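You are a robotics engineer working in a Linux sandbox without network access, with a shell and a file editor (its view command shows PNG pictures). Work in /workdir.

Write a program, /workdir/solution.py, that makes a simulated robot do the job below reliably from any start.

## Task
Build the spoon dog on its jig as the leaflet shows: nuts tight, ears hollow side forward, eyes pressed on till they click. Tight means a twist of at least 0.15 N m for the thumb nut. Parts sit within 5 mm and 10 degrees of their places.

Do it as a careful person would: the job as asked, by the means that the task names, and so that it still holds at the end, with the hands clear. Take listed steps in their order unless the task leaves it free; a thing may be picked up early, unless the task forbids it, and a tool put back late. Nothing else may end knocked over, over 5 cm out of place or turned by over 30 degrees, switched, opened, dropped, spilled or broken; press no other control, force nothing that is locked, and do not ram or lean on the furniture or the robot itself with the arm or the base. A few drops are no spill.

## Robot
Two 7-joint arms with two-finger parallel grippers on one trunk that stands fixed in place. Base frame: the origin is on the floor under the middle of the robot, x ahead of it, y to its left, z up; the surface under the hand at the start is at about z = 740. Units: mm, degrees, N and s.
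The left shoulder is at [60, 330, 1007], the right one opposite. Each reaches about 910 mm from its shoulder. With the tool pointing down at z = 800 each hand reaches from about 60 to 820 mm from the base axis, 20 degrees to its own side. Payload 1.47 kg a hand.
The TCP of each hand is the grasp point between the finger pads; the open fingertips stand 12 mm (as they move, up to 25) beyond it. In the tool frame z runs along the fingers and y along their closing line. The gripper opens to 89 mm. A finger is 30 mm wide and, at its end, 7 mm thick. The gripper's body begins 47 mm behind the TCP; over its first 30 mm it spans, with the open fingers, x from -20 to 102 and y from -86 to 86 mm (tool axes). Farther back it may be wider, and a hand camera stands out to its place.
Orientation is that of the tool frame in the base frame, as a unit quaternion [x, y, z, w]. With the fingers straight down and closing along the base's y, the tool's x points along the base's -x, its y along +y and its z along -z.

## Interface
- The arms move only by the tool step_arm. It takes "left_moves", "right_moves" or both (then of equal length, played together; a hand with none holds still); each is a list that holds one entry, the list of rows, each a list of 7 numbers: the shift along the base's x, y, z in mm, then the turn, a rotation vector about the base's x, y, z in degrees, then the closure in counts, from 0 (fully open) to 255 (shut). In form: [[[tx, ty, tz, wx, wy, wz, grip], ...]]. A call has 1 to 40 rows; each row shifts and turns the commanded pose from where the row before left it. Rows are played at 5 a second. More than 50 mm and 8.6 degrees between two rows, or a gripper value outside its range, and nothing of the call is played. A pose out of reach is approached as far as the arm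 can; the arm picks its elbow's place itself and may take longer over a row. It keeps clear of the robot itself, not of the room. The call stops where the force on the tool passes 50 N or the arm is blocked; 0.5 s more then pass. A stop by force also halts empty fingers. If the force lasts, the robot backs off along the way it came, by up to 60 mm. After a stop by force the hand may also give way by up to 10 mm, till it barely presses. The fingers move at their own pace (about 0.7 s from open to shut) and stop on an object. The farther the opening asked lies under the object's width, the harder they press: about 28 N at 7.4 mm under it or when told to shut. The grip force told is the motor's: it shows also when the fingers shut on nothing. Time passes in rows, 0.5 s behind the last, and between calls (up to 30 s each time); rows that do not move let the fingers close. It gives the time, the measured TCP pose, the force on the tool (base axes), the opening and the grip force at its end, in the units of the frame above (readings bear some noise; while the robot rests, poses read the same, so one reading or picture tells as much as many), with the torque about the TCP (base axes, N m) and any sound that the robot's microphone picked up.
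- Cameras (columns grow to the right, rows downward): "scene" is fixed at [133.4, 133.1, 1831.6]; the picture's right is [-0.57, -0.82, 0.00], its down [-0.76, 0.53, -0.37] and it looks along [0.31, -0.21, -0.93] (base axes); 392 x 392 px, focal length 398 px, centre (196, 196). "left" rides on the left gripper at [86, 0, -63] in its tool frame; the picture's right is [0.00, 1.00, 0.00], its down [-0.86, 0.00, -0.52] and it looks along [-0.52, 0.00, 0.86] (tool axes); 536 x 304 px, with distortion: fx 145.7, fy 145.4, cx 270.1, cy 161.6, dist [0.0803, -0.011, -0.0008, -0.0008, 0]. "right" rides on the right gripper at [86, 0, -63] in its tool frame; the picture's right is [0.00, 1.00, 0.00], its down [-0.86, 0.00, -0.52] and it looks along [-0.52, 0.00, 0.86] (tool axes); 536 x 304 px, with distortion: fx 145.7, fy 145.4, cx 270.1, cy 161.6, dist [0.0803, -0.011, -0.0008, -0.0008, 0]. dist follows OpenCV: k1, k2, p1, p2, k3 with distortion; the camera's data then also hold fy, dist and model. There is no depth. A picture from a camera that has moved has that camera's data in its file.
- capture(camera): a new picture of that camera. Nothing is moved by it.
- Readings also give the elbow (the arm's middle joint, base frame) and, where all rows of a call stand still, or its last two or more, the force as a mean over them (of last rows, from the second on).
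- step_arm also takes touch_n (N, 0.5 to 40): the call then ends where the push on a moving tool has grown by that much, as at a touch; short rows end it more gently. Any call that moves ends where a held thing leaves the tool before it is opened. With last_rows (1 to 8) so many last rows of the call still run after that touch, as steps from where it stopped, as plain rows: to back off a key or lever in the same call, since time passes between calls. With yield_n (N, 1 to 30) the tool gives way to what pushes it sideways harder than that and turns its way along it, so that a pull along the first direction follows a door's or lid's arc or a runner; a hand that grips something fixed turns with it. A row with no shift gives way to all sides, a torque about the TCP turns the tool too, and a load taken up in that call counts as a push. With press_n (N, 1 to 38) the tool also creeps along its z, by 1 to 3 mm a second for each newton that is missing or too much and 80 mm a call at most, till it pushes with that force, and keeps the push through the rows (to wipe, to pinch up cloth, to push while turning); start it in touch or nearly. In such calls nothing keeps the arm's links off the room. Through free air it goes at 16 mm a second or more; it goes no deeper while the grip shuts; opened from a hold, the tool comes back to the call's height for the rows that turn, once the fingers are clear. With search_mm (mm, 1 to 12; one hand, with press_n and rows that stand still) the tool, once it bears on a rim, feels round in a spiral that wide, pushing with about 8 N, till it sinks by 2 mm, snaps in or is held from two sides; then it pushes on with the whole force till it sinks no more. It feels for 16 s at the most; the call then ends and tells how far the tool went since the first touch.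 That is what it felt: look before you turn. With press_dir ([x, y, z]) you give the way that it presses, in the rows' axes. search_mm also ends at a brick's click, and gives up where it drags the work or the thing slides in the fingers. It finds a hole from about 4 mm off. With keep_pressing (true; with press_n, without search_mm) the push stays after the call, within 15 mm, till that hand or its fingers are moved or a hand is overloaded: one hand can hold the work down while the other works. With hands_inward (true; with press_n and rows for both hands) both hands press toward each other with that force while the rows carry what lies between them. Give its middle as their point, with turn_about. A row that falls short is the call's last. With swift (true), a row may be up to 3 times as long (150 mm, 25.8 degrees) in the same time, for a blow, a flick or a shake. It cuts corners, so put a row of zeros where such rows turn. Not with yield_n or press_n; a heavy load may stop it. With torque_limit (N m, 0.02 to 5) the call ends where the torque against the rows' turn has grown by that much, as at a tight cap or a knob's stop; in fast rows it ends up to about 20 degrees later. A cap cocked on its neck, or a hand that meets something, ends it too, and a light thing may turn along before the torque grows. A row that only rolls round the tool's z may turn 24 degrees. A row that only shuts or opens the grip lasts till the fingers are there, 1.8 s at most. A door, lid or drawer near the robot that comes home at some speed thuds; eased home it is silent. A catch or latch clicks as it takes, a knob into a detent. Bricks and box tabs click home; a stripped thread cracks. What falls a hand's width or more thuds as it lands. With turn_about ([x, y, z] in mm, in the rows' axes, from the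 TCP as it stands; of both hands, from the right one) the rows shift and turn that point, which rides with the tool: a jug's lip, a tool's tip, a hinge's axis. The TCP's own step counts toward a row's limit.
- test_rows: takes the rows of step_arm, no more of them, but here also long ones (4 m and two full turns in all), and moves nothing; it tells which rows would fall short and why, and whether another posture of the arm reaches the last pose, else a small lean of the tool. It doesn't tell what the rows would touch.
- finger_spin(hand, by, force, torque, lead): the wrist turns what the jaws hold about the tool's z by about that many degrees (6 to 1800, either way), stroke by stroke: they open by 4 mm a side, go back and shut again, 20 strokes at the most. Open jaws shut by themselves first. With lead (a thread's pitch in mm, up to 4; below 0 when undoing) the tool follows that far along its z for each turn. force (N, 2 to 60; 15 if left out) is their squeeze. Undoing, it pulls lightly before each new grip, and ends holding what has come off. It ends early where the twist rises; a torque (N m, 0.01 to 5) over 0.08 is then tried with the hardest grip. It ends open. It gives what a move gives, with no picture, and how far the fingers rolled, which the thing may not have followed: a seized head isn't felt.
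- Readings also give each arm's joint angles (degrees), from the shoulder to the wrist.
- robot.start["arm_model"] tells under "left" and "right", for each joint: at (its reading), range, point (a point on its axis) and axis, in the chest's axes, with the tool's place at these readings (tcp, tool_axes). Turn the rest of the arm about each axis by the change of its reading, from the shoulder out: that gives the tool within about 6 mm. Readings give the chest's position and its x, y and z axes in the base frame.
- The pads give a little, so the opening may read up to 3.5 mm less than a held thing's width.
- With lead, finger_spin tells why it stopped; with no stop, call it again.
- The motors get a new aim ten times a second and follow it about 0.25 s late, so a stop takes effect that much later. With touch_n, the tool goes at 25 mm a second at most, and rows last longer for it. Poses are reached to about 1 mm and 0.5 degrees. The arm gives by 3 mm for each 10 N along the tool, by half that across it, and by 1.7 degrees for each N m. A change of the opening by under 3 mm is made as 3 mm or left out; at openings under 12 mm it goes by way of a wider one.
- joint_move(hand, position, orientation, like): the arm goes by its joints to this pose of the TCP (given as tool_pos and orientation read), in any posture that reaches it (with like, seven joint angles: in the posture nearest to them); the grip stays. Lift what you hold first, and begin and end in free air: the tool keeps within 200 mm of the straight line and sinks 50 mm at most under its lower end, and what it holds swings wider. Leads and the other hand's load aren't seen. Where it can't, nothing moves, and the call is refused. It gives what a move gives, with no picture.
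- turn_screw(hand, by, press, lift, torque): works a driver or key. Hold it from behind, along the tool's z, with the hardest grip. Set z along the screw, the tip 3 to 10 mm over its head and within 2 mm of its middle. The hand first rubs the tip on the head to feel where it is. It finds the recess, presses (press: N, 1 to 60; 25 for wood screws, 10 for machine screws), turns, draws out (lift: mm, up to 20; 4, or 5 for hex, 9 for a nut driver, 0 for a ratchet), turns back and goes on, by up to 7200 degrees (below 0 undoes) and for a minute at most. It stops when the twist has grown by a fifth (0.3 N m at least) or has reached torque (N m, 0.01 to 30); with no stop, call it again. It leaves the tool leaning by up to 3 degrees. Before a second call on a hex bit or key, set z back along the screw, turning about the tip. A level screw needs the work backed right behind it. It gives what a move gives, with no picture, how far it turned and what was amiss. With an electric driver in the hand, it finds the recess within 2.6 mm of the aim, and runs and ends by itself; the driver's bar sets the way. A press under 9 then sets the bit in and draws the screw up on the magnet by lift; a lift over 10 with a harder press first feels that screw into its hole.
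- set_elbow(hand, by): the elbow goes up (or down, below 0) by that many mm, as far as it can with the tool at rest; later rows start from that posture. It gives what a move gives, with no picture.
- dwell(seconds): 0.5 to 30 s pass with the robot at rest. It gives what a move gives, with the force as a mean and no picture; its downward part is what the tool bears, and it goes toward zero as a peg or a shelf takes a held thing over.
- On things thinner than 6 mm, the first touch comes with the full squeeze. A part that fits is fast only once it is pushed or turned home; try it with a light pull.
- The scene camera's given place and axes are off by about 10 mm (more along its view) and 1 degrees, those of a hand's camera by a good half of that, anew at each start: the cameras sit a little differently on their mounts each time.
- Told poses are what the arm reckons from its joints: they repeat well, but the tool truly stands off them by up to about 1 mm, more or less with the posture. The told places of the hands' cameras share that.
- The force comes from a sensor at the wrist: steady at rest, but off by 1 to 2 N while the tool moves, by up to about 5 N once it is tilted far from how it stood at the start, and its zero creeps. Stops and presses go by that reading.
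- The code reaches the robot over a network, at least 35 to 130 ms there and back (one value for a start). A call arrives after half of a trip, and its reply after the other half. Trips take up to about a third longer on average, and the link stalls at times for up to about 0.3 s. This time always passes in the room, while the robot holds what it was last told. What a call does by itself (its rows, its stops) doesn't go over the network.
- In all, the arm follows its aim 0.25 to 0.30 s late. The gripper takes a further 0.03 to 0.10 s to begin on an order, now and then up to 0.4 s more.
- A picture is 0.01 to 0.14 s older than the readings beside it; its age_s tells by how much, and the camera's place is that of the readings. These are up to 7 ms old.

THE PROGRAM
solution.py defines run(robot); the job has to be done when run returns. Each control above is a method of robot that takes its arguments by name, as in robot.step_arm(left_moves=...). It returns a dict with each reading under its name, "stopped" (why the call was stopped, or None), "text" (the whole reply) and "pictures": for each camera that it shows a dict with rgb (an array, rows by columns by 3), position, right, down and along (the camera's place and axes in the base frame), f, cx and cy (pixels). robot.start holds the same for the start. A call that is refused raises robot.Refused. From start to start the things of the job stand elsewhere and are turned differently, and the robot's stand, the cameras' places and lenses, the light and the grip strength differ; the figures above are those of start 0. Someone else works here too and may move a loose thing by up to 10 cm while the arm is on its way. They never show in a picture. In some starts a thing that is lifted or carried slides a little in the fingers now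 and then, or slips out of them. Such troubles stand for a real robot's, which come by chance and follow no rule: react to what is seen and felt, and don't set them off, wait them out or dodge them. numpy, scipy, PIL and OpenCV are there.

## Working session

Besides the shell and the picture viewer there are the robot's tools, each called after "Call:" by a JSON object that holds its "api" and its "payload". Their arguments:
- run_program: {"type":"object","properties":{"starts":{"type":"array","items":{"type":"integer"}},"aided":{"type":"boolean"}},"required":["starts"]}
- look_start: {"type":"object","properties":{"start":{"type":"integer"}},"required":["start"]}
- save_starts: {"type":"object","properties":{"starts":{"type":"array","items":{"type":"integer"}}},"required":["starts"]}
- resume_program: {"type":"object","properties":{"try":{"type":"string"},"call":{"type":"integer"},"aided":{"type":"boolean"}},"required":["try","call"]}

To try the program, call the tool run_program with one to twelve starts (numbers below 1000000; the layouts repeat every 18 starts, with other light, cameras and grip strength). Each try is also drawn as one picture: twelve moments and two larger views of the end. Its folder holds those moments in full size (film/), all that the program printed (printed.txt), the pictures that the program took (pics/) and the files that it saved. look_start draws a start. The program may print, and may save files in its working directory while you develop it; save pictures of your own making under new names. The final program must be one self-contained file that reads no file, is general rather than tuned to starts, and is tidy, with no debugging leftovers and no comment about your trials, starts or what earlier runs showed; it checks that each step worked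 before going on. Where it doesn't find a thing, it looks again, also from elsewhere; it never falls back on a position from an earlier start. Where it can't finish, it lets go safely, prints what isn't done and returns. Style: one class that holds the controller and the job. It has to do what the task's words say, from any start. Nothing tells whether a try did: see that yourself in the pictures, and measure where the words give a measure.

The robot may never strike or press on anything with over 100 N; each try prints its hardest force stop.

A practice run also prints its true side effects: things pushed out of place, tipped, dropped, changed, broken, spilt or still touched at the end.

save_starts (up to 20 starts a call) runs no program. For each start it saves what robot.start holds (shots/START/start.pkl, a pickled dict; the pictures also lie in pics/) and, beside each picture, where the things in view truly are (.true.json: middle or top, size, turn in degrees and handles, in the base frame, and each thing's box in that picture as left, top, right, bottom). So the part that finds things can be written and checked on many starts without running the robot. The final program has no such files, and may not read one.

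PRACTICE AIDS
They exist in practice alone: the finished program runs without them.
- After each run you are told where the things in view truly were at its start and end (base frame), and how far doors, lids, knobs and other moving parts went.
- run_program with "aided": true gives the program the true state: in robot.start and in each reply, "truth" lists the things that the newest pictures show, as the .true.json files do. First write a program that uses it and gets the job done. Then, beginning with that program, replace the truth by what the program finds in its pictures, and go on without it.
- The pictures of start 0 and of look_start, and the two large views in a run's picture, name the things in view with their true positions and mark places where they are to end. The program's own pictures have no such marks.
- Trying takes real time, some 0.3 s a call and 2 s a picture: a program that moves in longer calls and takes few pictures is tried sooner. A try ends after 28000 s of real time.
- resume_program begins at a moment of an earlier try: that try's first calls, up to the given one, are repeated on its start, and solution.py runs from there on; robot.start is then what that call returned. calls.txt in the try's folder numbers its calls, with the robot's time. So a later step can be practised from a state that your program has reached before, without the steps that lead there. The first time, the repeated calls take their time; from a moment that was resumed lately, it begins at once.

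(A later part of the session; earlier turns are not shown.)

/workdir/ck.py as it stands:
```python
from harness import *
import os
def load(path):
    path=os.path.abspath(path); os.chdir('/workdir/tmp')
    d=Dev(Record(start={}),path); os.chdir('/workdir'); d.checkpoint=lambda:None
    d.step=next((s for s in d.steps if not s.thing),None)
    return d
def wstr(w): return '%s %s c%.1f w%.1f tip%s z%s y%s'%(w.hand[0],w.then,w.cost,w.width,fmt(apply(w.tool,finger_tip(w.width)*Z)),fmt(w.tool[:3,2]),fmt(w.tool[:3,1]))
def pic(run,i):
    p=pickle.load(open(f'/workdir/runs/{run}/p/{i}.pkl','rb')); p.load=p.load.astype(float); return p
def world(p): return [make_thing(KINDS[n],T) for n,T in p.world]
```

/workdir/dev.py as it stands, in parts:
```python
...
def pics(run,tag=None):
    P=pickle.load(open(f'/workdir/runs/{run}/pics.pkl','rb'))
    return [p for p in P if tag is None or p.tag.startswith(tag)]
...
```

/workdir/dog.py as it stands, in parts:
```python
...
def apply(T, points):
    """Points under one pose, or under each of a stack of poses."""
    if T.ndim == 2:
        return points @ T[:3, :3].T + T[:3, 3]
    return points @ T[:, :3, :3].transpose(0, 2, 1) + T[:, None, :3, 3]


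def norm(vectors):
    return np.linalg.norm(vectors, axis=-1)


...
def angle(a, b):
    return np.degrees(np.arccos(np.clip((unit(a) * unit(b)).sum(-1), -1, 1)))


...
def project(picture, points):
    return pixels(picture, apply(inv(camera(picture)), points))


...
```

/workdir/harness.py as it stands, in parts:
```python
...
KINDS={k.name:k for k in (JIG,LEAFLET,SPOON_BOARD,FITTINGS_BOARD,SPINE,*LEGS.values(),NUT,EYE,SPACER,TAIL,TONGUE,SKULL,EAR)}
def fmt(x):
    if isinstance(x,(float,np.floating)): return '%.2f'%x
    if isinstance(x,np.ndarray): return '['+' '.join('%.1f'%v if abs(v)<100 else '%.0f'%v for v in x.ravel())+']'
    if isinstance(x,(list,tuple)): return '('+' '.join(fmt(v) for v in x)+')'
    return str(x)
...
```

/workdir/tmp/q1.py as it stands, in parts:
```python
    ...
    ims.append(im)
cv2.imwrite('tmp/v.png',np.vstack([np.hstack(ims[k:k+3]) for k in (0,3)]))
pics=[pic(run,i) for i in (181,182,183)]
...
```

Call:
{"api": "run_program", "payload": {"starts": [50,51,52,53,54,55,56,57,58,59,60,61], "aided": true}}

```text
start 50: the program ran to its end; ended at 2296 s after 930 calls; force stops 0; side effects: none; picture: runs/035_start50/film.png
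truly, at the start (base frame, mm): spoon spine middle [642.0, 465.0, 756.0], turned 83.0 degrees; spoon tongue middle [443.0, 425.0, 768.0], turned -88.0 degrees; spoon skull middle [349.0, 410.0, 779.0], turned -88.0 degrees; right hind leg middle [343.0, 106.0, 791.0], turned -26.0 degrees; left hind leg middle [618.0, -222.0, 795.0], turned -79.0 degrees; right front leg middle [544.0, -85.0, 791.0], turned 140.0 degrees; left front leg middle [494.0, -259.0, 795.0], turned -82.0 degrees; spoon ear middle [406.0, -70.0, 780.0], turned -94.0 degrees; spoon ear middle [402.0, -120.0, 780.0], turned -94.0 degrees; spoon tail middle [399.0, -181.0, 793.0], turned -94.0 degrees; spacer ring middle [396.0, -225.0, 759.0], turned -94.0 degrees; spacer ring middle [393.0, -269.0, 759.0], turned -94.0 degrees; thumb nut middle [386.0, -314.0, 749.0], turned -7.0 degrees; thumb nut middle [382.0, 239.0, 749.0], turned 97.0 degrees; thumb nut middle [268.0, -225.0, 749.0], turned 169.0 degrees; bead eye middle [423.0, 121.0, 746.0], turned 125.0 degrees
truly, at the end (base frame, mm): spoon spine middle [520.0, 154.0, 869.0], turned -90.0 degrees; spoon tongue middle [518.0, 261.0, 884.0], turned -89.0 degrees; spoon skull middle [518.0, 245.0, 895.0], turned -89.0 degrees; right hind leg middle [541.0, 72.0, 803.0], turned -87.0 degrees; left hind leg middle [499.0, 71.0, 807.0], turned -90.0 degrees; right front leg middle [542.0, 184.0, 803.0], turned -91.0 degrees; left front leg middle [498.0, 184.0, 807.0], turned -90.0 degrees; spoon ear middle [503.0, 229.0, 922.0], turned -87.0 degrees; spoon ear middle [534.0, 230.0, 922.0], turned -89.0 degrees; spoon tail middle [521.0, 17.0, 886.0], turned -90.0 degrees; spacer ring middle [520.0, 53.0, 865.0], turned -178.0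 degrees; spacer ring middle [519.0, 153.0, 865.0], turned 89.0 degrees; thumb nut middle [520.0, 53.0, 877.0], turned -119.0 degrees; thumb nut middle [520.0, 153.0, 877.0], turned 103.0 degrees; thumb nut middle [519.0, 207.0, 907.0], turned -75.0 degrees; bead eye middle [527.0, 255.0, 904.0], turned -114.0 degrees
At the right front leg: the right front leg slipped out of the fingers.
At the right front leg: the left hand didn't get where it was sent: it fell short.
At the right front leg: the right front leg slipped out of the fingers.
At the left front leg: the left front leg isn't where it was.
The spoon dog is built.

start 51: the program ran to its end; ended at 747 s after 338 calls; force stops 0; side effects: sd front right on the floor; picture: runs/035_start51/film.png
truly, at the start (base frame, mm): spoon spine middle [501.0, 108.0, 766.0], turned 113.0 degrees; spoon tongue middle [517.0, 322.0, 768.0], turned -89.0 degrees; spoon skull middle [423.0, 309.0, 779.0], turned -89.0 degrees; right hind leg middle [637.0, -127.0, 791.0], turned 64.0 degrees; left hind leg middle [831.0, -339.0, 795.0], turned -171.0 degrees; right front leg middle [605.0, -245.0, 791.0], turned -156.0 degrees; left front leg middle [641.0, -366.0, 795.0], turned 177.0 degrees; spoon ear middle [462.0, -186.0, 780.0], turned -92.0 degrees; spoon ear middle [460.0, -236.0, 780.0], turned -92.0 degrees; spoon tail middle [457.0, -297.0, 793.0], turned -92.0 degrees; spacer ring middle [455.0, -341.0, 759.0], turned -92.0 degrees; spacer ring middle [454.0, -386.0, 759.0], turned -92.0 degrees; thumb nut middle [736.0, -261.0, 749.0], turned 140.0 degrees; thumb nut middle [401.0, -84.0, 749.0], turned -29.0 degrees; thumb nut middle [354.0, -46.0, 749.0], turned 88.0 degrees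; bead eye middle [522.0, -148.0, 746.0], turned -116.0 degrees
truly, at the end (base frame, mm): spoon spine middle [570.0, 55.0, 869.0], turned -90.0 degrees; spoon tongue middle [517.0, 323.0, 768.0], turned -89.0 degrees; spoon skull middle [423.0, 309.0, 779.0], turned -89.0 degrees; right hind leg middle [637.0, -127.0, 791.0], turned 64.0 degrees; left hind leg middle [831.0, -339.0, 795.0], turned -171.0 degrees; right front leg middle [388.0, -94.0, 27.0], turned 82.0 degrees; left front leg middle [641.0, -366.0, 795.0], turned 177.0 degrees; spoon ear middle [462.0, -186.0, 780.0], turned -92.0 degrees; spoon ear middle [460.0, -236.0, 780.0], turned -92.0 degrees; spoon tail middle [457.0, -297.0, 793.0], turned -92.0 degrees; spacer ring middle [455.0, -341.0, 759.0], turned -92.0 degrees; spacer ring middle [454.0, -386.0, 759.0], turned -92.0 degrees; thumb nut middle [736.0, -261.0, 749.0], turned 140.0 degrees; thumb nut middle [401.0, -84.0, 749.0], turned -29.0 degrees; thumb nut middle [354.0, -46.0, 749.0], turned 88.0 degrees; bead eye middle [522.0, -148.0, 746.0], turned -116.0 degrees
At the right front leg: the right front leg isn't where it was.
At the right front leg: the right front leg slipped out of the fingers.
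At the right front leg: no right front leg is to be seen.
At the right front leg: no right front leg is to be seen.
At the right front leg: no right front leg is to be seen.
Stopped: the right front leg can't be mounted: no right front leg is to be seen.
Not done: right front leg, right hind leg, left front leg, left hind leg, shoulder spacer, hip spacer, shoulder nut, hip nut, tail, tongue, skull, neck nut, left eye, right eye, left ear, right ear.

start 52: the program ran to its end; ended at 1941 s after 752 calls; force stops 0; side effects: none; picture: runs/035_start52/film.png
truly, at the start (base frame, mm): spoon spine middle [553.0, 503.0, 787.0], turned -47.0 degrees; spoon tongue middle [403.0, 442.0, 768.0], turned -89.0 degrees; spoon skull middle [308.0, 428.0, 779.0], turned -89.0 degrees; right hind leg middle [434.0, -145.0, 791.0], turned -87.0 degrees; left hind leg middle [665.0, -207.0, 795.0], turned 130.0 degrees; right front leg middle [555.0, -17.0, 791.0], turned -93.0 degrees; left front leg middle [522.0, -170.0, 795.0], turned 72.0 degrees; spoon ear middle [351.0, -65.0, 780.0], turned -91.0 degrees; spoon ear middle [350.0, -115.0, 780.0], turned -91.0 degrees; spoon tail middle [349.0, -176.0, 793.0], turned -91.0 degrees; spacer ring middle [348.0, -220.0, 759.0], turned -91.0 degrees; spacer ring middle [347.0, -265.0, 759.0], turned -91.0 degrees; thumb nut middle [444.0, 148.0, 761.0], turned 116.0 degrees; thumb nut middle [301.0, 51.0, 749.0], turned -8.0 degrees; thumb nut middle [250.0, 0.0, 749.0], turned -78.0 degrees; bead eye middle [364.0, 103.0, 746.0], turned 136.0 degrees
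truly, at the end (base frame, mm): spoon spine middle [470.0, 154.0, 869.0], turned -90.0 degrees; spoon tongue middle [469.0, 261.0, 884.0], turned -89.0 degrees; spoon skull middle [469.0, 245.0, 895.0], turned -89.0 degrees; right hind leg middle [491.0, 72.0, 803.0], turned -87.0 degrees; left hind leg middle [448.0, 70.0, 807.0], turned -88.0 degrees; right front leg middle [492.0, 185.0, 803.0], turned -90.0 degrees; left front leg middle [448.0, 185.0, 807.0], turned -90.0 degrees; spoon ear middle [454.0, 229.0, 922.0], turned -87.0 degrees; spoon ear middle [485.0, 229.0, 922.0], turned -89.0 degrees; spoon tail middle [471.0, 16.0, 886.0], turned -90.0 degrees; spacer ring middle [470.0, 53.0, 865.0], turned -58.0 degrees; spacer ring middle [470.0, 153.0, 865.0], turned 90.0 degrees; thumb nut middle [470.0, 207.0, 907.0], turned 69.0 degrees; thumb nut middle [470.0, 53.0, 877.0], turned -175.0 degrees; thumb nut middle [470.0, 153.0, 877.0], turned -127.0 degrees; bead eye middle [478.0, 255.0, 904.0], turned 77.0 degrees
The spoon dog is built.

start 53: the program ran to its end; ended at 1846 s after 717 calls; force stops 0; side effects: none; picture: runs/035_start53/film.png
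truly, at the start (base frame, mm): spoon spine middle [353.0, 248.0, 759.0], turned 107.0 degrees; spoon tongue middle [439.0, 489.0, 768.0], turned -87.0 degrees; spoon skull middle [345.0, 471.0, 779.0], turned -87.0 degrees; right hind leg middle [433.0, -45.0, 791.0], turned -96.0 degrees; left hind leg middle [689.0, -146.0, 795.0], turned -117.0 degrees; right front leg middle [537.0, -16.0, 791.0], turned -56.0 degrees; left front leg middle [475.0, -226.0, 795.0], turned 95.0 degrees; spoon ear middle [337.0, -11.0, 780.0], turned -91.0 degrees; spoon ear middle [336.0, -61.0, 780.0], turned -91.0 degrees; spoon tail middle [334.0, -122.0, 793.0], turned -91.0 degrees; spacer ring middle [333.0, -166.0, 759.0], turned -91.0 degrees; spacer ring middle [332.0, -211.0, 759.0], turned -91.0 degrees; thumb nut middle [283.0, -64.0, 759.0], turned -156.0 degrees; thumb nut middle [314.0, 84.0, 749.0], turned 54.0 degrees; thumb nut middle [540.0, -119.0, 749.0], turned 48.0 degrees; bead eye middle [259.0, 17.0, 756.0], turned -20.0 degrees
truly, at the end (base frame, mm): spoon spine middle [469.0, 205.0, 869.0], turned -89.0 degrees; spoon tongue middle [468.0, 311.0, 884.0], turned -90.0 degrees; spoon skull middle [469.0, 295.0, 895.0], turned -89.0 degrees; right hind leg middle [492.0, 121.0, 803.0], turned -91.0 degrees; left hind leg middle [449.0, 121.0, 807.0], turned -90.0 degrees; right front leg middle [491.0, 235.0, 803.0], turned -90.0 degrees; left front leg middle [447.0, 234.0, 807.0], turned -89.0 degrees; spoon ear middle [453.0, 279.0, 922.0], turned -89.0 degrees; spoon ear middle [484.0, 279.0, 922.0], turned -89.0 degrees; spoon tail middle [471.0, 67.0, 886.0], turned -89.0 degrees; spacer ring middle [470.0, 103.0, 865.0], turned 139.0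 degrees; thumb nut middle [470.0, 103.0, 877.0], turned 71.0 degrees; thumb nut middle [469.0, 257.0, 907.0], turned 71.0 degrees; thumb nut middle [470.0, 203.0, 877.0], turned -76.0 degrees; bead eye middle [460.0, 305.0, 904.0], turned 162.0 degrees; bead eye middle [477.0, 305.0, 904.0], turned 16.0 degrees
The spoon dog is built.

start 54: the program ran to its end; ended at 2771 s after 1175 calls; force stops 0; side effects: sd eye1 is still touched; picture: runs/035_start54/film.png
truly, at the start (base frame, mm): spoon spine middle [432.0, 186.0, 759.0], turned 30.0 degrees; spoon tongue middle [475.0, 340.0, 768.0], turned -86.0 degrees; spoon skull middle [381.0, 321.0, 779.0], turned -86.0 degrees; right hind leg middle [489.0, -249.0, 791.0], turned -95.0 degrees; left hind leg middle [714.0, -357.0, 795.0], turned -82.0 degrees; right front leg middle [597.0, -240.0, 791.0], turned -97.0 degrees; left front leg middle [497.0, -359.0, 795.0], turned 66.0 degrees; spoon ear middle [400.0, -175.0, 780.0], turned -90.0 degrees; spoon ear middle [400.0, -225.0, 780.0], turned -90.0 degrees; spoon tail middle [400.0, -286.0, 793.0], turned -90.0 degrees; spacer ring middle [400.0, -330.0, 759.0], turned -90.0 degrees; spacer ring middle [400.0, -375.0, 759.0], turned -90.0 degrees; thumb nut middle [600.0, -164.0, 749.0], turned -92.0 degrees; thumb nut middle [282.0, -371.0, 749.0], turned 163.0 degrees; thumb nut middle [605.0, -383.0, 749.0], turned 87.0 degrees; bead eye middle [411.0, -98.0, 746.0], turned -42.0 degrees
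truly, at the end (base frame, mm): spoon spine middle [520.0, 54.0, 869.0], turned -90.0 degrees; spoon tongue middle [522.0, 161.0, 884.0], turned -92.0 degrees; spoon skull middle [522.0, 144.0, 895.0], turned -93.0 degrees; right front leg middle [541.0, 85.0, 803.0], turned -89.0 degrees; left front leg middle [496.0, 83.0, 807.0], turned -85.0 degrees; spoon ear middle [397.0, -177.0, 780.0], turned -90.0 degrees; spoon ear middle [400.0, -227.0, 780.0], turned -90.0 degrees; spoon tail middle [523.0, -84.0, 886.0], turned -90.0 degrees; spacer ring middle [521.0, -47.0, 865.0], turned -71.0 degrees; spacer ring middle [521.0, 53.0, 865.0], turned -86.0 degrees; thumb nut middle [520.0, 53.0, 877.0], turned -38.0 degrees; thumb nut middle [520.0, 107.0, 907.0], turned -13.0 degrees; bead eye middle [514.0, 155.0, 904.0], turned -146.0 degrees; bead eye middle [347.0, 467.0, 1123.0], turned -93.0 degrees; spoon board middle [474.0, 357.0, 768.0], turned -86.0 degrees; fittings board middle [370.0, -272.0, 750.0], turned -90.0 degrees
At the spine: the spine slipped out of the fingers.
At the spine: the spine slipped out of the fingers.
At the right hind leg: the right hind leg slipped out of the fingers.
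At the right eye: the eye slipped out of the fingers.
At the right eye: the fingers didn't close on the eye.
At the right eye: no eye is to be seen.
At the right eye: no eye is to be seen.
At the right eye: no eye is to be seen.
Stopped: the right eye can't be mounted: no eye is to be seen.
Not done: right eye, left ear, right ear.

start 55: the program ran to its end; ended at 4375 s after 1959 calls; force stops 0; side effects: none; picture: runs/035_start55/film.png
truly, at the start (base frame, mm): spoon spine middle [460.0, 311.0, 767.0], turned -89.0 degrees; spoon tongue middle [401.0, 420.0, 768.0], turned -84.0 degrees; spoon skull middle [308.0, 398.0, 779.0], turned -84.0 degrees; right hind leg middle [688.0, -225.0, 791.0], turned 83.0 degrees; left hind leg middle [446.0, -84.0, 795.0], turned 4.0 degrees; right front leg middle [549.0, -133.0, 791.0], turned 93.0 degrees; left front leg middle [473.0, -247.0, 795.0], turned -16.0 degrees; spoon ear middle [350.0, -75.0, 780.0], turned -90.0 degrees; spoon ear middle [350.0, -125.0, 780.0], turned -90.0 degrees; spoon tail middle [350.0, -186.0, 793.0], turned -90.0 degrees; spacer ring middle [350.0, -230.0, 759.0], turned -90.0 degrees; spacer ring middle [350.0, -275.0, 759.0], turned -90.0 degrees; thumb nut middle [262.0, 10.0, 749.0], turned -158.0 degrees; thumb nut middle [426.0, -172.0, 749.0], turned -20.0 degrees; thumb nut middle [558.0, -45.0, 749.0], turned 111.0 degrees; bead eye middle [316.0, -65.0, 756.0], turned 41.0 degrees
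truly, at the end (base frame, mm): spoon spine middle [470.0, 155.0, 869.0], turned -90.0 degrees; spoon tongue middle [471.0, 262.0, 884.0], turned -91.0 degrees; spoon skull middle [471.0, 245.0, 895.0], turned -91.0 degrees; right hind leg middle [491.0, 71.0, 803.0], turned -90.0 degrees; left hind leg middle [448.0, 71.0, 807.0], turned -89.0 degrees; right front leg middle [493.0, 184.0, 803.0], turned -93.0 degrees; left front leg middle [446.0, 184.0, 807.0], turned -88.0 degrees; spoon ear middle [350.0, -76.0, 780.0], turned -90.0 degrees; spoon ear middle [350.0, -126.0, 780.0], turned -90.0 degrees; spoon tail middle [469.0, 17.0, 886.0], turned -90.0 degrees; thumb nut middle [470.0, 207.0, 907.0], turned -124.0 degrees; thumb nut middle [470.0, 53.0, 877.0], turned 53.0 degrees; thumb nut middle [470.0, 153.0, 877.0], turned -54.0 degrees; bead eye middle [308.0, 13.0, 746.0], turned 170.0 degrees; spoon board middle [400.0, 436.0, 768.0], turned -84.0 degrees
At the left front leg: the left front leg slipped out of the fingers.
At the tail: the tail slipped out of the fingers.
At the tail: the tail has come off.
At the tail: the fingers met something at the tail.
At the tail: the fingers met something at the tail.
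At the tail: the tail slipped out of the fingers.
At the right eye: the right eye stays 8.0 mm off its seat.
At the right eye: the right eye stays 7.7 mm off its seat.
At the right eye: the right eye stays 7.9 mm off its seat.
At the right eye: the right eye stays 7.7 mm off its seat.
At the right eye: the right eye stays 7.4 mm off its seat.
At the right eye: the right eye stays 6.8 mm off its seat.
At the right eye: the right eye stays 5.7 mm off its seat.
At the right eye: the right eye stays 5.6 mm off its seat.
At the right eye: the right eye stays 8.1 mm off its seat.
At the right eye: the right eye stays 8.3 mm off its seat.
At the right eye: the right eye stays 6.8 mm off its seat.
At the right eye: the right eye stays 6.7 mm off its seat.
At the right eye: the right eye stays 7.8 mm off its seat.
At the right eye: the right eye stays 5.5 mm off its seat.
At the right eye: the right eye stays 6.4 mm off its seat.
At the right eye: the right eye stays 6.2 mm off its seat.
At the right eye: the eye slipped out of the fingers.
Stopped: the right eye can't be mounted: the eye slipped out of the fingers.
Not done: right eye, left ear, right ear.

start 56: the program ran to its end; ended at 2039 s after 821 calls; force stops 0; side effects: none; picture: runs/035_start56/film.png
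truly, at the start (base frame, mm): spoon spine middle [663.0, 330.0, 762.0], turned -13.0 degrees; spoon tongue middle [512.0, 399.0, 768.0], turned -90.0 degrees; spoon skull middle [417.0, 388.0, 779.0], turned -90.0 degrees; right hind leg middle [628.0, -138.0, 791.0], turned 80.0 degrees; left hind leg middle [746.0, -189.0, 795.0], turned 174.0 degrees; right front leg middle [785.0, -284.0, 791.0], turned -174.0 degrees; left front leg middle [567.0, -288.0, 795.0], turned 90.0 degrees; spoon ear middle [450.0, -125.0, 780.0], turned -90.0 degrees; spoon ear middle [450.0, -175.0, 780.0], turned -90.0 degrees; spoon tail middle [450.0, -236.0, 793.0], turned -90.0 degrees; spacer ring middle [450.0, -280.0, 759.0], turned -90.0 degrees; spacer ring middle [450.0, -325.0, 759.0], turned -90.0 degrees; thumb nut middle [579.0, 53.0, 761.0], turned -44.0 degrees; thumb nut middle [333.0, -278.0, 749.0], turned -72.0 degrees; thumb nut middle [438.0, 37.0, 749.0], turned 175.0 degrees; bead eye middle [692.0, -258.0, 746.0], turned 133.0 degrees
truly, at the end (base frame, mm): spoon spine middle [569.0, 105.0, 869.0], turned -89.0 degrees; spoon tongue middle [568.0, 211.0, 884.0], turned -90.0 degrees; spoon skull middle [568.0, 195.0, 895.0], turned -89.0 degrees; right hind leg middle [591.0, 23.0, 803.0], turned -86.0 degrees; left hind leg middle [549.0, 21.0, 807.0], turned -89.0 degrees; right front leg middle [590.0, 136.0, 803.0], turned -88.0 degrees; left front leg middle [548.0, 135.0, 807.0], turned -90.0 degrees; spoon ear middle [553.0, 179.0, 922.0], turned -89.0 degrees; spoon ear middle [584.0, 181.0, 922.0], turned -87.0 degrees; spoon tail middle [570.0, -33.0, 886.0], turned -89.0 degrees; spacer ring middle [570.0, 3.0, 865.0], turned -98.0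 degrees; spacer ring middle [569.0, 103.0, 865.0], turned -90.0 degrees; thumb nut middle [569.0, 157.0, 907.0], turned 141.0 degrees; thumb nut middle [570.0, 3.0, 877.0], turned -39.0 degrees; thumb nut middle [570.0, 103.0, 877.0], turned -108.0 degrees; bead eye middle [559.0, 205.0, 904.0], turned 165.0 degrees
At the spine: the nut isn't where it was.
At the right eye: the fingers didn't close on the eye.
The spoon dog is built.

start 57: the program ran to its end; ended at 1775 s after 721 calls; force stops 0; side effects: none; picture: runs/035_start57/film.png
truly, at the start (base frame, mm): spoon spine middle [576.0, 86.0, 791.0], turned 150.0 degrees; spoon tongue middle [573.0, 370.0, 768.0], turned -91.0 degrees; spoon skull middle [478.0, 360.0, 779.0], turned -91.0 degrees; right hind leg middle [641.0, -92.0, 791.0], turned -144.0 degrees; left hind leg middle [819.0, -302.0, 795.0], turned -69.0 degrees; right front leg middle [714.0, -229.0, 791.0], turned 1.0 degrees; left front leg middle [606.0, -304.0, 795.0], turned 111.0 degrees; spoon ear middle [500.0, -125.0, 780.0], turned -90.0 degrees; spoon ear middle [500.0, -175.0, 780.0], turned -90.0 degrees; spoon tail middle [500.0, -236.0, 793.0], turned -90.0 degrees; spacer ring middle [500.0, -280.0, 759.0], turned -90.0 degrees; spacer ring middle [500.0, -325.0, 759.0], turned -90.0 degrees; thumb nut middle [451.0, -218.0, 759.0], turned -3.0 degrees; thumb nut middle [490.0, -53.0, 749.0], turned 90.0 degrees; thumb nut middle [617.0, -186.0, 749.0], turned 114.0 degrees; bead eye middle [451.0, -23.0, 746.0], turned -142.0 degrees
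truly, at the end (base frame, mm): spoon spine middle [620.0, 105.0, 869.0], turned -89.0 degrees; spoon tongue middle [619.0, 211.0, 884.0], turned -90.0 degrees; spoon skull middle [619.0, 195.0, 895.0], turned -90.0 degrees; right hind leg middle [641.0, 23.0, 803.0], turned -86.0 degrees; left hind leg middle [598.0, 21.0, 807.0], turned -89.0 degrees; right front leg middle [640.0, 136.0, 803.0], turned -88.0 degrees; left front leg middle [598.0, 135.0, 807.0], turned -90.0 degrees; spoon ear middle [634.0, 179.0, 922.0], turned -90.0 degrees; spoon ear middle [603.0, 179.0, 922.0], turned -90.0 degrees; spoon tail middle [621.0, -33.0, 886.0], turned -89.0 degrees; spacer ring middle [620.0, 3.0, 865.0], turned -171.0 degrees; spacer ring middle [620.0, 103.0, 865.0], turned -78.0 degrees; thumb nut middle [619.0, 157.0, 907.0], turned 68.0 degrees; thumb nut middle [620.0, 103.0, 877.0], turned 75.0 degrees; thumb nut middle [621.0, 3.0, 877.0], turned -128.0 degrees; bead eye middle [611.0, 205.0, 904.0], turned -128.0 degrees
At the left eye: the eye isn't where it was.
The spoon dog is built.

start 58: the program ran to its end; ended at 3580 s after 1424 calls; force stops 0; side effects: none; picture: runs/035_start58/film.png
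truly, at the start (base frame, mm): spoon spine middle [756.0, 534.0, 761.0], turned -161.0 degrees; spoon tongue middle [561.0, 476.0, 768.0], turned -87.0 degrees; spoon skull middle [466.0, 459.0, 779.0], turned -87.0 degrees; right hind leg middle [594.0, -98.0, 791.0], turned -91.0 degrees; left hind leg middle [704.0, -95.0, 795.0], turned 7.0 degrees; right front leg middle [877.0, -126.0, 791.0], turned 154.0 degrees; left front leg middle [653.0, -219.0, 795.0], turned 92.0 degrees; spoon ear middle [505.0, -4.0, 780.0], turned -90.0 degrees; spoon ear middle [504.0, -54.0, 780.0], turned -90.0 degrees; spoon tail middle [504.0, -116.0, 793.0], turned -90.0 degrees; spacer ring middle [503.0, -160.0, 759.0], turned -90.0 degrees; spacer ring middle [503.0, -205.0, 759.0], turned -90.0 degrees; thumb nut middle [457.0, 259.0, 749.0], turned 26.0 degrees; thumb nut middle [692.0, 33.0, 752.0], turned -166.0 degrees; thumb nut middle [436.0, 131.0, 749.0], turned -151.0 degrees; fittings board middle [474.0, -99.0, 750.0], turned -90.0 degrees
truly, at the end (base frame, mm): spoon spine middle [620.0, 204.0, 869.0], turned -90.0 degrees; spoon tongue middle [618.0, 311.0, 884.0], turned -89.0 degrees; spoon skull middle [619.0, 294.0, 895.0], turned -89.0 degrees; right hind leg middle [641.0, 122.0, 803.0], turned -87.0 degrees; left hind leg middle [598.0, 119.0, 807.0], turned -86.0 degrees; right front leg middle [643.0, 233.0, 803.0], turned -94.0 degrees; left front leg middle [598.0, 235.0, 807.0], turned -90.0 degrees; spoon ear middle [634.0, 280.0, 922.0], turned -86.0 degrees; spoon ear middle [603.0, 279.0, 922.0], turned -87.0 degrees; spoon tail middle [621.0, 66.0, 886.0], turned -90.0 degrees; spacer ring middle [620.0, 103.0, 865.0], turned 52.0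 degrees; spacer ring middle [619.0, 203.0, 865.0], turned 120.0 degrees; thumb nut middle [620.0, 103.0, 877.0], turned 124.0 degrees; thumb nut middle [619.0, 257.0, 907.0], turned -21.0 degrees; thumb nut middle [620.0, 203.0, 877.0], turned -67.0 degrees; bead eye middle [610.0, 304.0, 904.0], turned 84.0 degrees
At the shoulder spacer: the spacer slipped out of the fingers.
At the hip spacer: the spacer slipped out of the fingers.
At the hip nut: the hip nut's thread hasn't caught.
At the neck nut: the nut slipped out of the fingers.
At the neck nut: the fingers didn't close on the nut.
At the neck nut: the fingers didn't close on the nut.
At the neck nut: the fingers didn't close on the nut.
At the neck nut: the fingers didn't close on the nut.
At the neck nut: the fingers didn't close on the nut.
At the neck nut: the fingers didn't close on the nut.
At the neck nut: the fingers didn't close on the nut.
At the neck nut: the fingers didn't close on the nut.
At the neck nut: there is no way to bring the nut to its place.
At the neck nut: the fingers didn't close on the nut.
At the neck nut: the fingers didn't close on the nut.
At the neck nut: the fingers didn't close on the nut.
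At the neck nut: the fingers didn't close on the nut.
At the left ear: the ear slipped out of the fingers.
At the right ear: the fingers didn't close on the ear.
At the right ear: the fingers didn't close on the ear.
At the right ear: the fingers didn't close on the ear.
At the right ear: the fingers didn't close on the ear.
The spoon dog is built.

start 59: the program ran to its end; ended at 2397 s after 967 calls; force stops 0; side effects: none; picture: runs/035_start59/film.png
truly, at the start (base frame, mm): spoon spine middle [548.0, 147.0, 791.0], turned 137.0 degrees; spoon tongue middle [514.0, 333.0, 768.0], turned -91.0 degrees; spoon skull middle [419.0, 321.0, 779.0], turned -91.0 degrees; right hind leg middle [545.0, -189.0, 791.0], turned -3.0 degrees; left hind leg middle [563.0, -347.0, 795.0], turned 95.0 degrees; right front leg middle [765.0, -369.0, 791.0], turned -125.0 degrees; left front leg middle [732.0, -249.0, 795.0], turned -30.0 degrees; spoon ear middle [450.0, -175.0, 780.0], turned -90.0 degrees; spoon ear middle [450.0, -225.0, 780.0], turned -90.0 degrees; spoon tail middle [450.0, -286.0, 793.0], turned -90.0 degrees; spacer ring middle [450.0, -330.0, 759.0], turned -90.0 degrees; spacer ring middle [450.0, -375.0, 759.0], turned -90.0 degrees; thumb nut middle [585.0, 9.0, 761.0], turned 54.0 degrees; thumb nut middle [626.0, -87.0, 761.0], turned 87.0 degrees; thumb nut middle [537.0, -125.0, 749.0], turned 127.0 degrees; bead eye middle [407.0, -57.0, 746.0], turned 130.0 degrees
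truly, at the end (base frame, mm): spoon spine middle [570.0, 54.0, 869.0], turned -90.0 degrees; spoon tongue middle [572.0, 162.0, 884.0], turned -91.0 degrees; spoon skull middle [571.0, 145.0, 895.0], turned -91.0 degrees; left hind leg middle [549.0, -28.0, 807.0], turned -92.0 degrees; right front leg middle [591.0, 86.0, 803.0], turned -88.0 degrees; left front leg middle [550.0, 86.0, 807.0], turned -92.0 degrees; spoon ear middle [527.0, 120.0, 758.0], turned 149.0 degrees; spoon ear middle [555.0, 130.0, 922.0], turned -92.0 degrees; thumb nut middle [570.0, 53.0, 877.0], turned 25.0 degrees; thumb nut middle [570.0, 107.0, 907.0], turned 89.0 degrees; bead eye middle [563.0, 155.0, 904.0], turned -1.0 degrees; spoon board middle [514.0, 349.0, 768.0], turned -91.0 degrees; fittings board middle [420.0, -270.0, 750.0], turned -90.0 degrees
At the right front leg: the right front leg isn't where it was.
At the left ear: the left ear stays -3.5 mm off its seat.
At the left ear: the left ear stays -3.1 mm off its seat.
At the left ear: the left ear stays -3.8 mm off its seat.
At the left ear: the left ear has come off.
At the right ear: no room for the fingers at the ear.
At the right ear: there is no way to bring the ear to its place.
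At the right ear: there is no way to bring the ear to its place.
At the right ear: there is no way to bring the ear to its place.
Stopped: the right ear can't be mounted: there is no way to bring the ear to its place.
Not done: right ear.

start 60: the program ran to its end; ended at 2116 s after 858 calls; force stops 0; side effects: none; picture: runs/035_start60/film.png
truly, at the start (base frame, mm): spoon spine middle [589.0, 203.0, 791.0], turned 39.0 degrees; spoon tongue middle [571.0, 383.0, 768.0], turned -94.0 degrees; spoon skull middle [475.0, 377.0, 779.0], turned -94.0 degrees; right hind leg middle [598.0, -198.0, 791.0], turned -76.0 degrees; left hind leg middle [845.0, -240.0, 795.0], turned -55.0 degrees; right front leg middle [692.0, -208.0, 791.0], turned -94.0 degrees; left front leg middle [642.0, -79.0, 795.0], turned 28.0 degrees; spoon ear middle [510.0, -131.0, 780.0], turned -92.0 degrees; spoon ear middle [508.0, -181.0, 780.0], turned -92.0 degrees; spoon tail middle [506.0, -243.0, 793.0], turned -92.0 degrees; spacer ring middle [504.0, -286.0, 759.0], turned -92.0 degrees; spacer ring middle [503.0, -331.0, 759.0], turned -92.0 degrees; thumb nut middle [426.0, -50.0, 749.0], turned -151.0 degrees; thumb nut middle [523.0, -88.0, 751.0], turned 89.0 degrees; thumb nut middle [380.0, -127.0, 749.0], turned -107.0 degrees; fittings board middle [476.0, -225.0, 750.0], turned -92.0 degrees
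truly, at the end (base frame, mm): spoon spine middle [619.0, 105.0, 869.0], turned -89.0 degrees; spoon tongue middle [619.0, 211.0, 884.0], turned -90.0 degrees; spoon skull middle [619.0, 195.0, 895.0], turned -90.0 degrees; right hind leg middle [641.0, 23.0, 803.0], turned -86.0 degrees; left hind leg middle [598.0, 20.0, 807.0], turned -88.0 degrees; right front leg middle [641.0, 135.0, 803.0], turned -90.0 degrees; left front leg middle [597.0, 134.0, 807.0], turned -89.0 degrees; spoon ear middle [635.0, 179.0, 922.0], turned -90.0 degrees; spoon ear middle [604.0, 180.0, 922.0], turned -89.0 degrees; spoon tail middle [622.0, -33.0, 886.0], turned -89.0 degrees; spacer ring middle [621.0, 3.0, 865.0], turned 106.0 degrees; spacer ring middle [619.0, 103.0, 865.0], turned -75.0 degrees; thumb nut middle [620.0, 3.0, 877.0], turned -106.0 degrees; thumb nut middle [619.0, 157.0, 907.0], turned -89.0 degrees; thumb nut middle [619.0, 103.0, 877.0], turned -155.0 degrees; bead eye middle [628.0, 205.0, 904.0], turned 165.0 degrees
At the spine: the spine slipped out of the fingers.
At the spine: the spine slipped out of the fingers.
The spoon dog is built.

start 61: the program ran to its end; ended at 2060 s after 732 calls; force stops 0; side effects: none; picture: runs/035_start61/film.png
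truly, at the start (base frame, mm): spoon spine middle [453.0, 170.0, 791.0], turned 176.0 degrees; spoon tongue middle [436.0, 499.0, 768.0], turned -90.0 degrees; spoon skull middle [341.0, 487.0, 779.0], turned -90.0 degrees; right hind leg middle [487.0, -71.0, 791.0], turned -91.0 degrees; left hind leg middle [747.0, -115.0, 795.0], turned -48.0 degrees; right front leg middle [586.0, -93.0, 791.0], turned -97.0 degrees; left front leg middle [498.0, -212.0, 795.0], turned -85.0 degrees; spoon ear middle [400.0, -25.0, 780.0], turned -90.0 degrees; spoon ear middle [400.0, -75.0, 780.0], turned -90.0 degrees; spoon tail middle [400.0, -136.0, 793.0], turned -90.0 degrees; spacer ring middle [400.0, -180.0, 759.0], turned -90.0 degrees; spacer ring middle [400.0, -225.0, 759.0], turned -90.0 degrees; thumb nut middle [701.0, -204.0, 749.0], turned 89.0 degrees; thumb nut middle [362.0, 106.0, 749.0], turned 84.0 degrees; thumb nut middle [375.0, 53.0, 749.0], turned 129.0 degrees; bead eye middle [294.0, -264.0, 746.0], turned -148.0 degrees
truly, at the end (base frame, mm): spoon spine middle [520.0, 204.0, 869.0], turned -90.0 degrees; spoon skull middle [521.0, 294.0, 895.0], turned -91.0 degrees; right hind leg middle [541.0, 122.0, 803.0], turned -87.0 degrees; left hind leg middle [498.0, 120.0, 807.0], turned -87.0 degrees; right front leg middle [541.0, 235.0, 803.0], turned -89.0 degrees; left front leg middle [499.0, 235.0, 807.0], turned -90.0 degrees; spoon ear middle [400.0, -25.0, 780.0], turned -90.0 degrees; spoon ear middle [400.0, -75.0, 780.0], turned -90.0 degrees; spoon tail middle [521.0, 67.0, 886.0], turned -90.0 degrees; spacer ring middle [520.0, 103.0, 865.0], turned -73.0 degrees; thumb nut middle [520.0, 103.0, 877.0], turned 104.0 degrees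; thumb nut middle [520.0, 257.0, 907.0], turned 150.0 degrees; thumb nut middle [520.0, 203.0, 877.0], turned -148.0 degrees; bead eye middle [516.0, 76.0, 758.0], turned -131.0 degrees; spoon board middle [436.0, 515.0, 768.0], turned -90.0 degrees
At the right front leg: the right front leg slipped out of the fingers.
At the left eye: the eye slipped out of the fingers.
At the left eye: there is no way to bring the eye to its place.
At the left eye: there is no way to bring the eye to its place.
At the left eye: there is no way to bring the eye to its place.
Stopped: the left eye can't be mounted: there is no way to bring the eye to its place.
Not done: left eye, right eye, left ear, right ear.
```

```bash
cd /workdir; W=190 X="agree\|elbow\|route\|board" ./lg 035_start55 0 3000 | sed -n '/===== left eye/,$p' | cut -c1-170 | head -62
```

```text
[889 p257] ===== left eye
[889 p257] way eye left mount 3.27 width 11.60 tip [0.0 -11.5 3.3] z [0.0 -0.0 -1.0] leans (0 0)
[896 p260] locate eye 0.86 was 0.73 [-0.6 0.9 -0.3 0.0 -0.0 -0.1]
[898 p260] at grasp eye [0.6 0.8 0.5]
[899 p260] closed 12.00 for 11.60 (-1.10 -0.20 -0.10)
[899 p260] lift 0 7.67 7.67 12.00
[900 p260] --- mount
[908 p263] align skull 0.69 910 [-0.2 1.4 1.5 -0.2 0.3 -1.0]
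[910 p264] watch [1.8 -8.4 5.1] 182.98 own [4.7 -4.7 7.5]
[912 p265] watch [-8.1 -2.7 5.2] 141.54 own [4.7 -4.7 7.5]
[913 p265] in hand eye 0 0 0.83 61 [-0.3 0.0 -0.6] [-0.2 -0.1 0.1]
[913 p265]    truth [-0.9 0.9 0.3] tilt 0.29 0
[916 p265]   peck [0.0 4.0] [0.4 3.8 4.8]
[918 p265]   peck [0.0 0.0] [-0.6 0.2 3.2]
[920 p265]   peck [0.4 -0.1] [1.0 -0.0 4.6]
[922 p265]   peck [-1.3 -0.3] [-1.1 0.1 3.8]
[924 p265]   peck [-0.7 1.2] [-0.7 0.5 1.6]
[924 p265]   in after 4 left eye [-0.7 0.5 1.6]
[925 p265] heard snap
[925 p265] press 12 -1.70 [-0.2 1.2 10.8]
[926 p265] eased -1.60 (0.20 -0.20 4.40)
[933 p267] inspect left eye 0.84 43 [-1.2 0.3 -0.3] [0.6 -1.2 0.0]
[933 p267] ===== right eye
[933 p267] way eye right pass 16.97 width 11.60 tip [0.0 11.0 0.2] z [0.0 0.5 0.9] leans (40)
[943 p270] locate eye 0.44 was 0.48 [1.1 1.4 1.8 7.4 -8.5 7.4]
[945 p270] at grasp eye [-0.4 -0.1 -0.2]
[946 p270] closed 12.00 for 11.60 (1.80 -1.50 1.70)
[946 p270] lift 0 6.48 6.48 12.00
[947 p270] way eye right pass 13.36 width 11.60 tip [0.0 11.3 -0.1] z [-0.0 0.5 0.9] leans ()
[953 p272] watch [-1.4 8.0 5.8] 126.73 own [-1.0 -5.7 8.2]
[957 p273] watch [8.1 3.4 4.8] 126.10 own [-1.0 -5.7 8.2]
[960 p273]   first fit 0.44
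[960 p273] in hand eye 21 30 0.44 63 [0.2 -0.3 0.2] [-0.0 0.1 0.3]
[960 p273]    truth [-48.2 -204 66.0] tilt 79.46 0
[967 p276] locate eye 0.53 was 0.48 [1.4 -0.7 1.4 0.1 -2.1 0.9]
[969 p276] at grasp eye [-0.1 0.4 -0.2]
[970 p276] closed 12.00 for 11.60 (0.60 1.30 -0.90)
[972 p276] --- mount
[979 p279] align skull 0.72 524 [0.3 -0.4 -0.8 0.5 0.8 0.4]
[982 p280] watch [-8.3 -2.7 4.8] 182.64 own [3.4 -0.1 9.4]
[984 p281] watch [1.7 -9.3 3.2] 253.79 own [3.4 -0.1 9.4]
[985 p281] in hand eye 0 0 0.57 64 [0.1 0.2 -0.2] [-0.9 0.5 -0.6]
[985 p281]    truth [16.9 0.1 23.3] tilt 0.73 0
[988 p281]   peck [0.0 4.0] [0.5 4.3 7.7]
[990 p281]   peck [0.0 0.0] [-0.3 -0.1 7.9]
[992 p281]   peck [0.6 0.3] [0.7 0.0 7.9]
[994 p281]   peck [0.0 0.9] [0.3 0.9 7.8]
[996 p281]   peck [-0.7 0.9] [-1.0 1.5 7.8]
[998 p281]   peck [-0.6 0.7] [-0.5 0.3 7.9]
[1000 p281]   peck [0.1 -1.9] [-0.1 -1.8 7.8]
[1002 p281]   peck [1.8 -1.3] [1.8 -1.2 7.6]
[1004 p281]   peck [2.2 0.6] [2.4 0.1 8.0]
[1006 p281]   peck [0.7 -1.0] [0.6 -0.6 7.7]
[1008 p281]   peck [-2.2 -1.2] [-2.4 -1.2 7.9]
[1010 p281]   peck [1.2 2.2] [1.1 2.3 8.1]
[1012 p281]   peck [1.3 -2.2] [1.9 -1.9 8.0]
[1013 p281] TROUBLE the right eye stays 8.0 mm off its seat
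[1013 p281] --- mount
[1021 p284] align skull 0.71 522 [0.1 0.3 0.5 0.5 -0.5 -0.4]
[1023 p285] watch [-8.3 -2.7 4.9] 255.79 own [3.4 -0.4 9.4]
[1025 p286] watch [4.8 -8.1 3.2] 253.45 own [3.4 -0.4 9.4]
[1026 p286] in hand eye 0 0 0.64 65 [0.1 -0.0 -0.3] [-0.3 -1.8 -0.2]
```

```bash
cd /workdir; export OPENBLAS_NUM_THREADS=1 OMP_NUM_THREADS=1; grep -n "eye" runs/035_start55/log.txt | grep "found\|closely\|absent" | head -12 | cut -c1-200; grep -h "truth\|in hand\|way " runs/035_start55/log.txt | tail -22 | cut -c1-150; cat > tmp/v2.py <<'EOF'
# v2.py RUN x,y,z half zoom pics... : crops around a point (or 'held')
from ck import *
import cv2,sys
run=sys.argv[1]; half=int(sys.argv[3]); z=float(sys.argv[4]); ims=[]
for i in map(int,sys.argv[5:]):
    p=pic(run,i)
    im=np.ascontiguousarray(p.rgb[...,::-1]).copy()
    if sys.argv[2]=='held':
        name=list(p.held.values())[0][0]; T=max([T for n,T in p.world if n==name],key=lambda T:-min(norm((inv(p.told)@T)[:3,3]-h[1][:3,3]) for h in p.held.values())+T[2,3]*0.01)
        at=apply(T,KINDS[name].middle)
    else: at=np.array(sys.argv[2].split(','),float)
    s=project(p,at[None])[0].clip(0,[535,303]); w=half*4//3
    im=cv2.copyMakeBorder(im,half,half,w,w,0)[int(s[1]):int(s[1])+2*half,int(s[0]):int(s[0])+2*w]
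    im=cv2.resize(im,None,fx=z,fy=z,interpolation=cv2.INTER_CUBIC)
    im=np.uint8(255*(im/255.)**0.7)
    cv2.putText(im,str(i),(5,20),0,0.7,(0,255,255),2)
    ims.append(im)
while len(ims)%3: ims.append(ims[0]*0)
cv2.imwrite('tmp/v.png',np.vstack([np.hstack(ims[k:k+3]) for k in range(0,len(ims),3)]))
EOF
./py tmp/v2.py 035_start55 held 30 4.5 267 269 275 278 279 280; ./py - <<'EOF'
from ck import *
for i in (255,267,268,269,270,271,275,278,279,283,290,330):
    p=pic('035_start55',i); print(i,[(x['centre'],x['tilt']) for x in p.truth if 'eye' in x['name']],[(fmt(apply(T,EYE.middle)),round(angle(T[:3,2],Z))) for n,T in p.world if n=='eye'])
EOF
```

```text
9:[72 t105 c31 p26] found ((eye 0.73 [315 -66.0 756]) (eye 0.48 [235 -298 747]))
1048:[1945 t4343 c449 p438] closely eye 0.48 0.85 [310 127 746] up [0.1 -0.4 -0.9] moved 9.89
[1804 t4043 c409 p408] way eye right mount 11.04 width 11.60 tip [0.0 11.6 5.3] z [0.0 0.3 -1.0] leans (15 15)
[1820 t4072 c412 p414] blocked travel no clear way for the left hand
[1822 t4079 c414 p415] blocked travel no clear way for the left hand
[1822 t4079 c415 p415] blocked travel no clear way for the left hand
[1825 t4094 c415 p416] in hand eye 0 0 0.52 67 [1.8 -0.2 0.3] [0.3 -4.5 0.2]
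[1825 t4094 c415 p416]    truth [18.5 -0.1 23.6] tilt 4.40 0
[1859 t4147 c417 p419] blocked travel no clear way for the left hand
[1861 t4152 c420 p420] blocked travel no clear way for the left hand
[1865 t4170 c421 p421] in hand eye 0 0 0.57 66 [0.3 0.0 -0.2] [0.3 -3.5 0.3]
[1865 t4170 c421 p421]    truth [16.8 -2.0 24.0] tilt 3.37 0
[1893 t4214 c425 p421] way eye right set down 13.77 width 11.60 tip [0.2 8.8 6.0] z [0.0 0.4 -0.9] leans (23)
[1900 t4232 c427 p424] in hand eye 0 0 0.51 40 [0.0 0.3 0.1] [-0.2 -0.7 -0.0]
[1900 t4232 c427 p424]    truth [-153 -131 -126] tilt 0.53 0
[1904 t4239 c436 p424] way eye right set down 17.63 width 11.60 tip [0.0 -11.6 5.3] z [0.0 -0.3 -1.0] leans (15 15)
[1925 t4288 c440 p432] in hand eye 0 -20 0.61 82 [-2.1 -0.1 -0.0] [-1.9 -40.7 -1.6]
[1925 t4288 c440 p432]    truth [15.7 -1.3 24.0] tilt 41.23 0
[1925 t4288 c445 p432] way eye right set down 10.32 width 11.60 tip [-0.4 -8.2 -1.9] z [-0.0 0.4 -0.9] leans (4)
[1932 t4312 c447 p435] in hand eye 0 0 0.56 36 [-0.3 0.3 0.3] [0.6 0.8 0.3]
[1932 t4312 c447 p435]    truth [-152 -131 -125] tilt 28.92 0
[1945 t4343 c449 p438]    truth [0.6 -0.2 -0.5] tilt 155.08 153
[1945 t4343 c454 p438] way eye left pass 19.30 width 11.60 tip [0.0 11.0 0.2] z [0.0 0.5 0.9] leans (11)
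[1956 t4364 c455 p441] way eye left pass 17.48 width 11.60 tip [-0.0 11.5 0.3] z [0.0 0.5 0.9] leans ()
255 [] [('[315 -66.2 756]', 0), ('[235 -298 747]', 167)]
267 [([462.0, 255.0, 904.0], 0), ([235.0, -298.0, 746.0], 0)] [('[463 255 903]', 0), ('[235 -298 747]', 167)]
268 [([462.0, 255.0, 904.0], 0), ([235.0, -298.0, 746.0], 0)] [('[463 255 903]', 0), ('[235 -298 747]', 167)]
269 [([462.0, 255.0, 904.0], 0), ([235.0, -298.0, 746.0], 0)] [('[463 255 903]', 0), ('[235 -298 747]', 167)]
270 [([462.0, 255.0, 904.0], 0), ([414.0, 49.0, 971.0], 100)] [('[463 255 903]', 0), ('[414 50.7 970]', 80)]
271 [([462.0, 255.0, 904.0], 0)] [('[463 255 903]', 0), ('[414 50.6 970]', 80)]
275 [([462.0, 255.0, 904.0], 0)] [('[463 255 903]', 0), ('[414 50.8 970]', 79)]
278 [([462.0, 255.0, 904.0], 0)] [('[463 255 903]', 0), ('[479 255 927]', 0)]
279 [([462.0, 255.0, 904.0], 0)] [('[463 255 903]', 0), ('[479 255 927]', 0)]
283 [([462.0, 255.0, 904.0], 0)] [('[463 255 903]', 0), ('[479 254 927]', 1)]
290 [([460.0, -85.0, 746.0], 180)] [('[463 255 903]', 0), ('[460 -85.0 750]', 0)]
330 [([463.0, 256.0, 904.0], 0), ([310.0, 126.0, 774.0], 172)] [('[463 255 903]', 0), ('[310 125 777]', 0)]Traceback (most recent call last):
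  File "/workdir/tmp/v2.py", line 9, in <module>
    name=list(p.held.values())[0][0]; T=max([T for n,T in p.world if n==name],key=lambda T:-min(norm((inv(p.told)@T)[:3,3]-h[1][:3,3]) for h in p.held.values())+T[2,3]*0.01)
         ~~~~~~~~~~~~~~~~~~~~~^^^
IndexError: list index out of range
```

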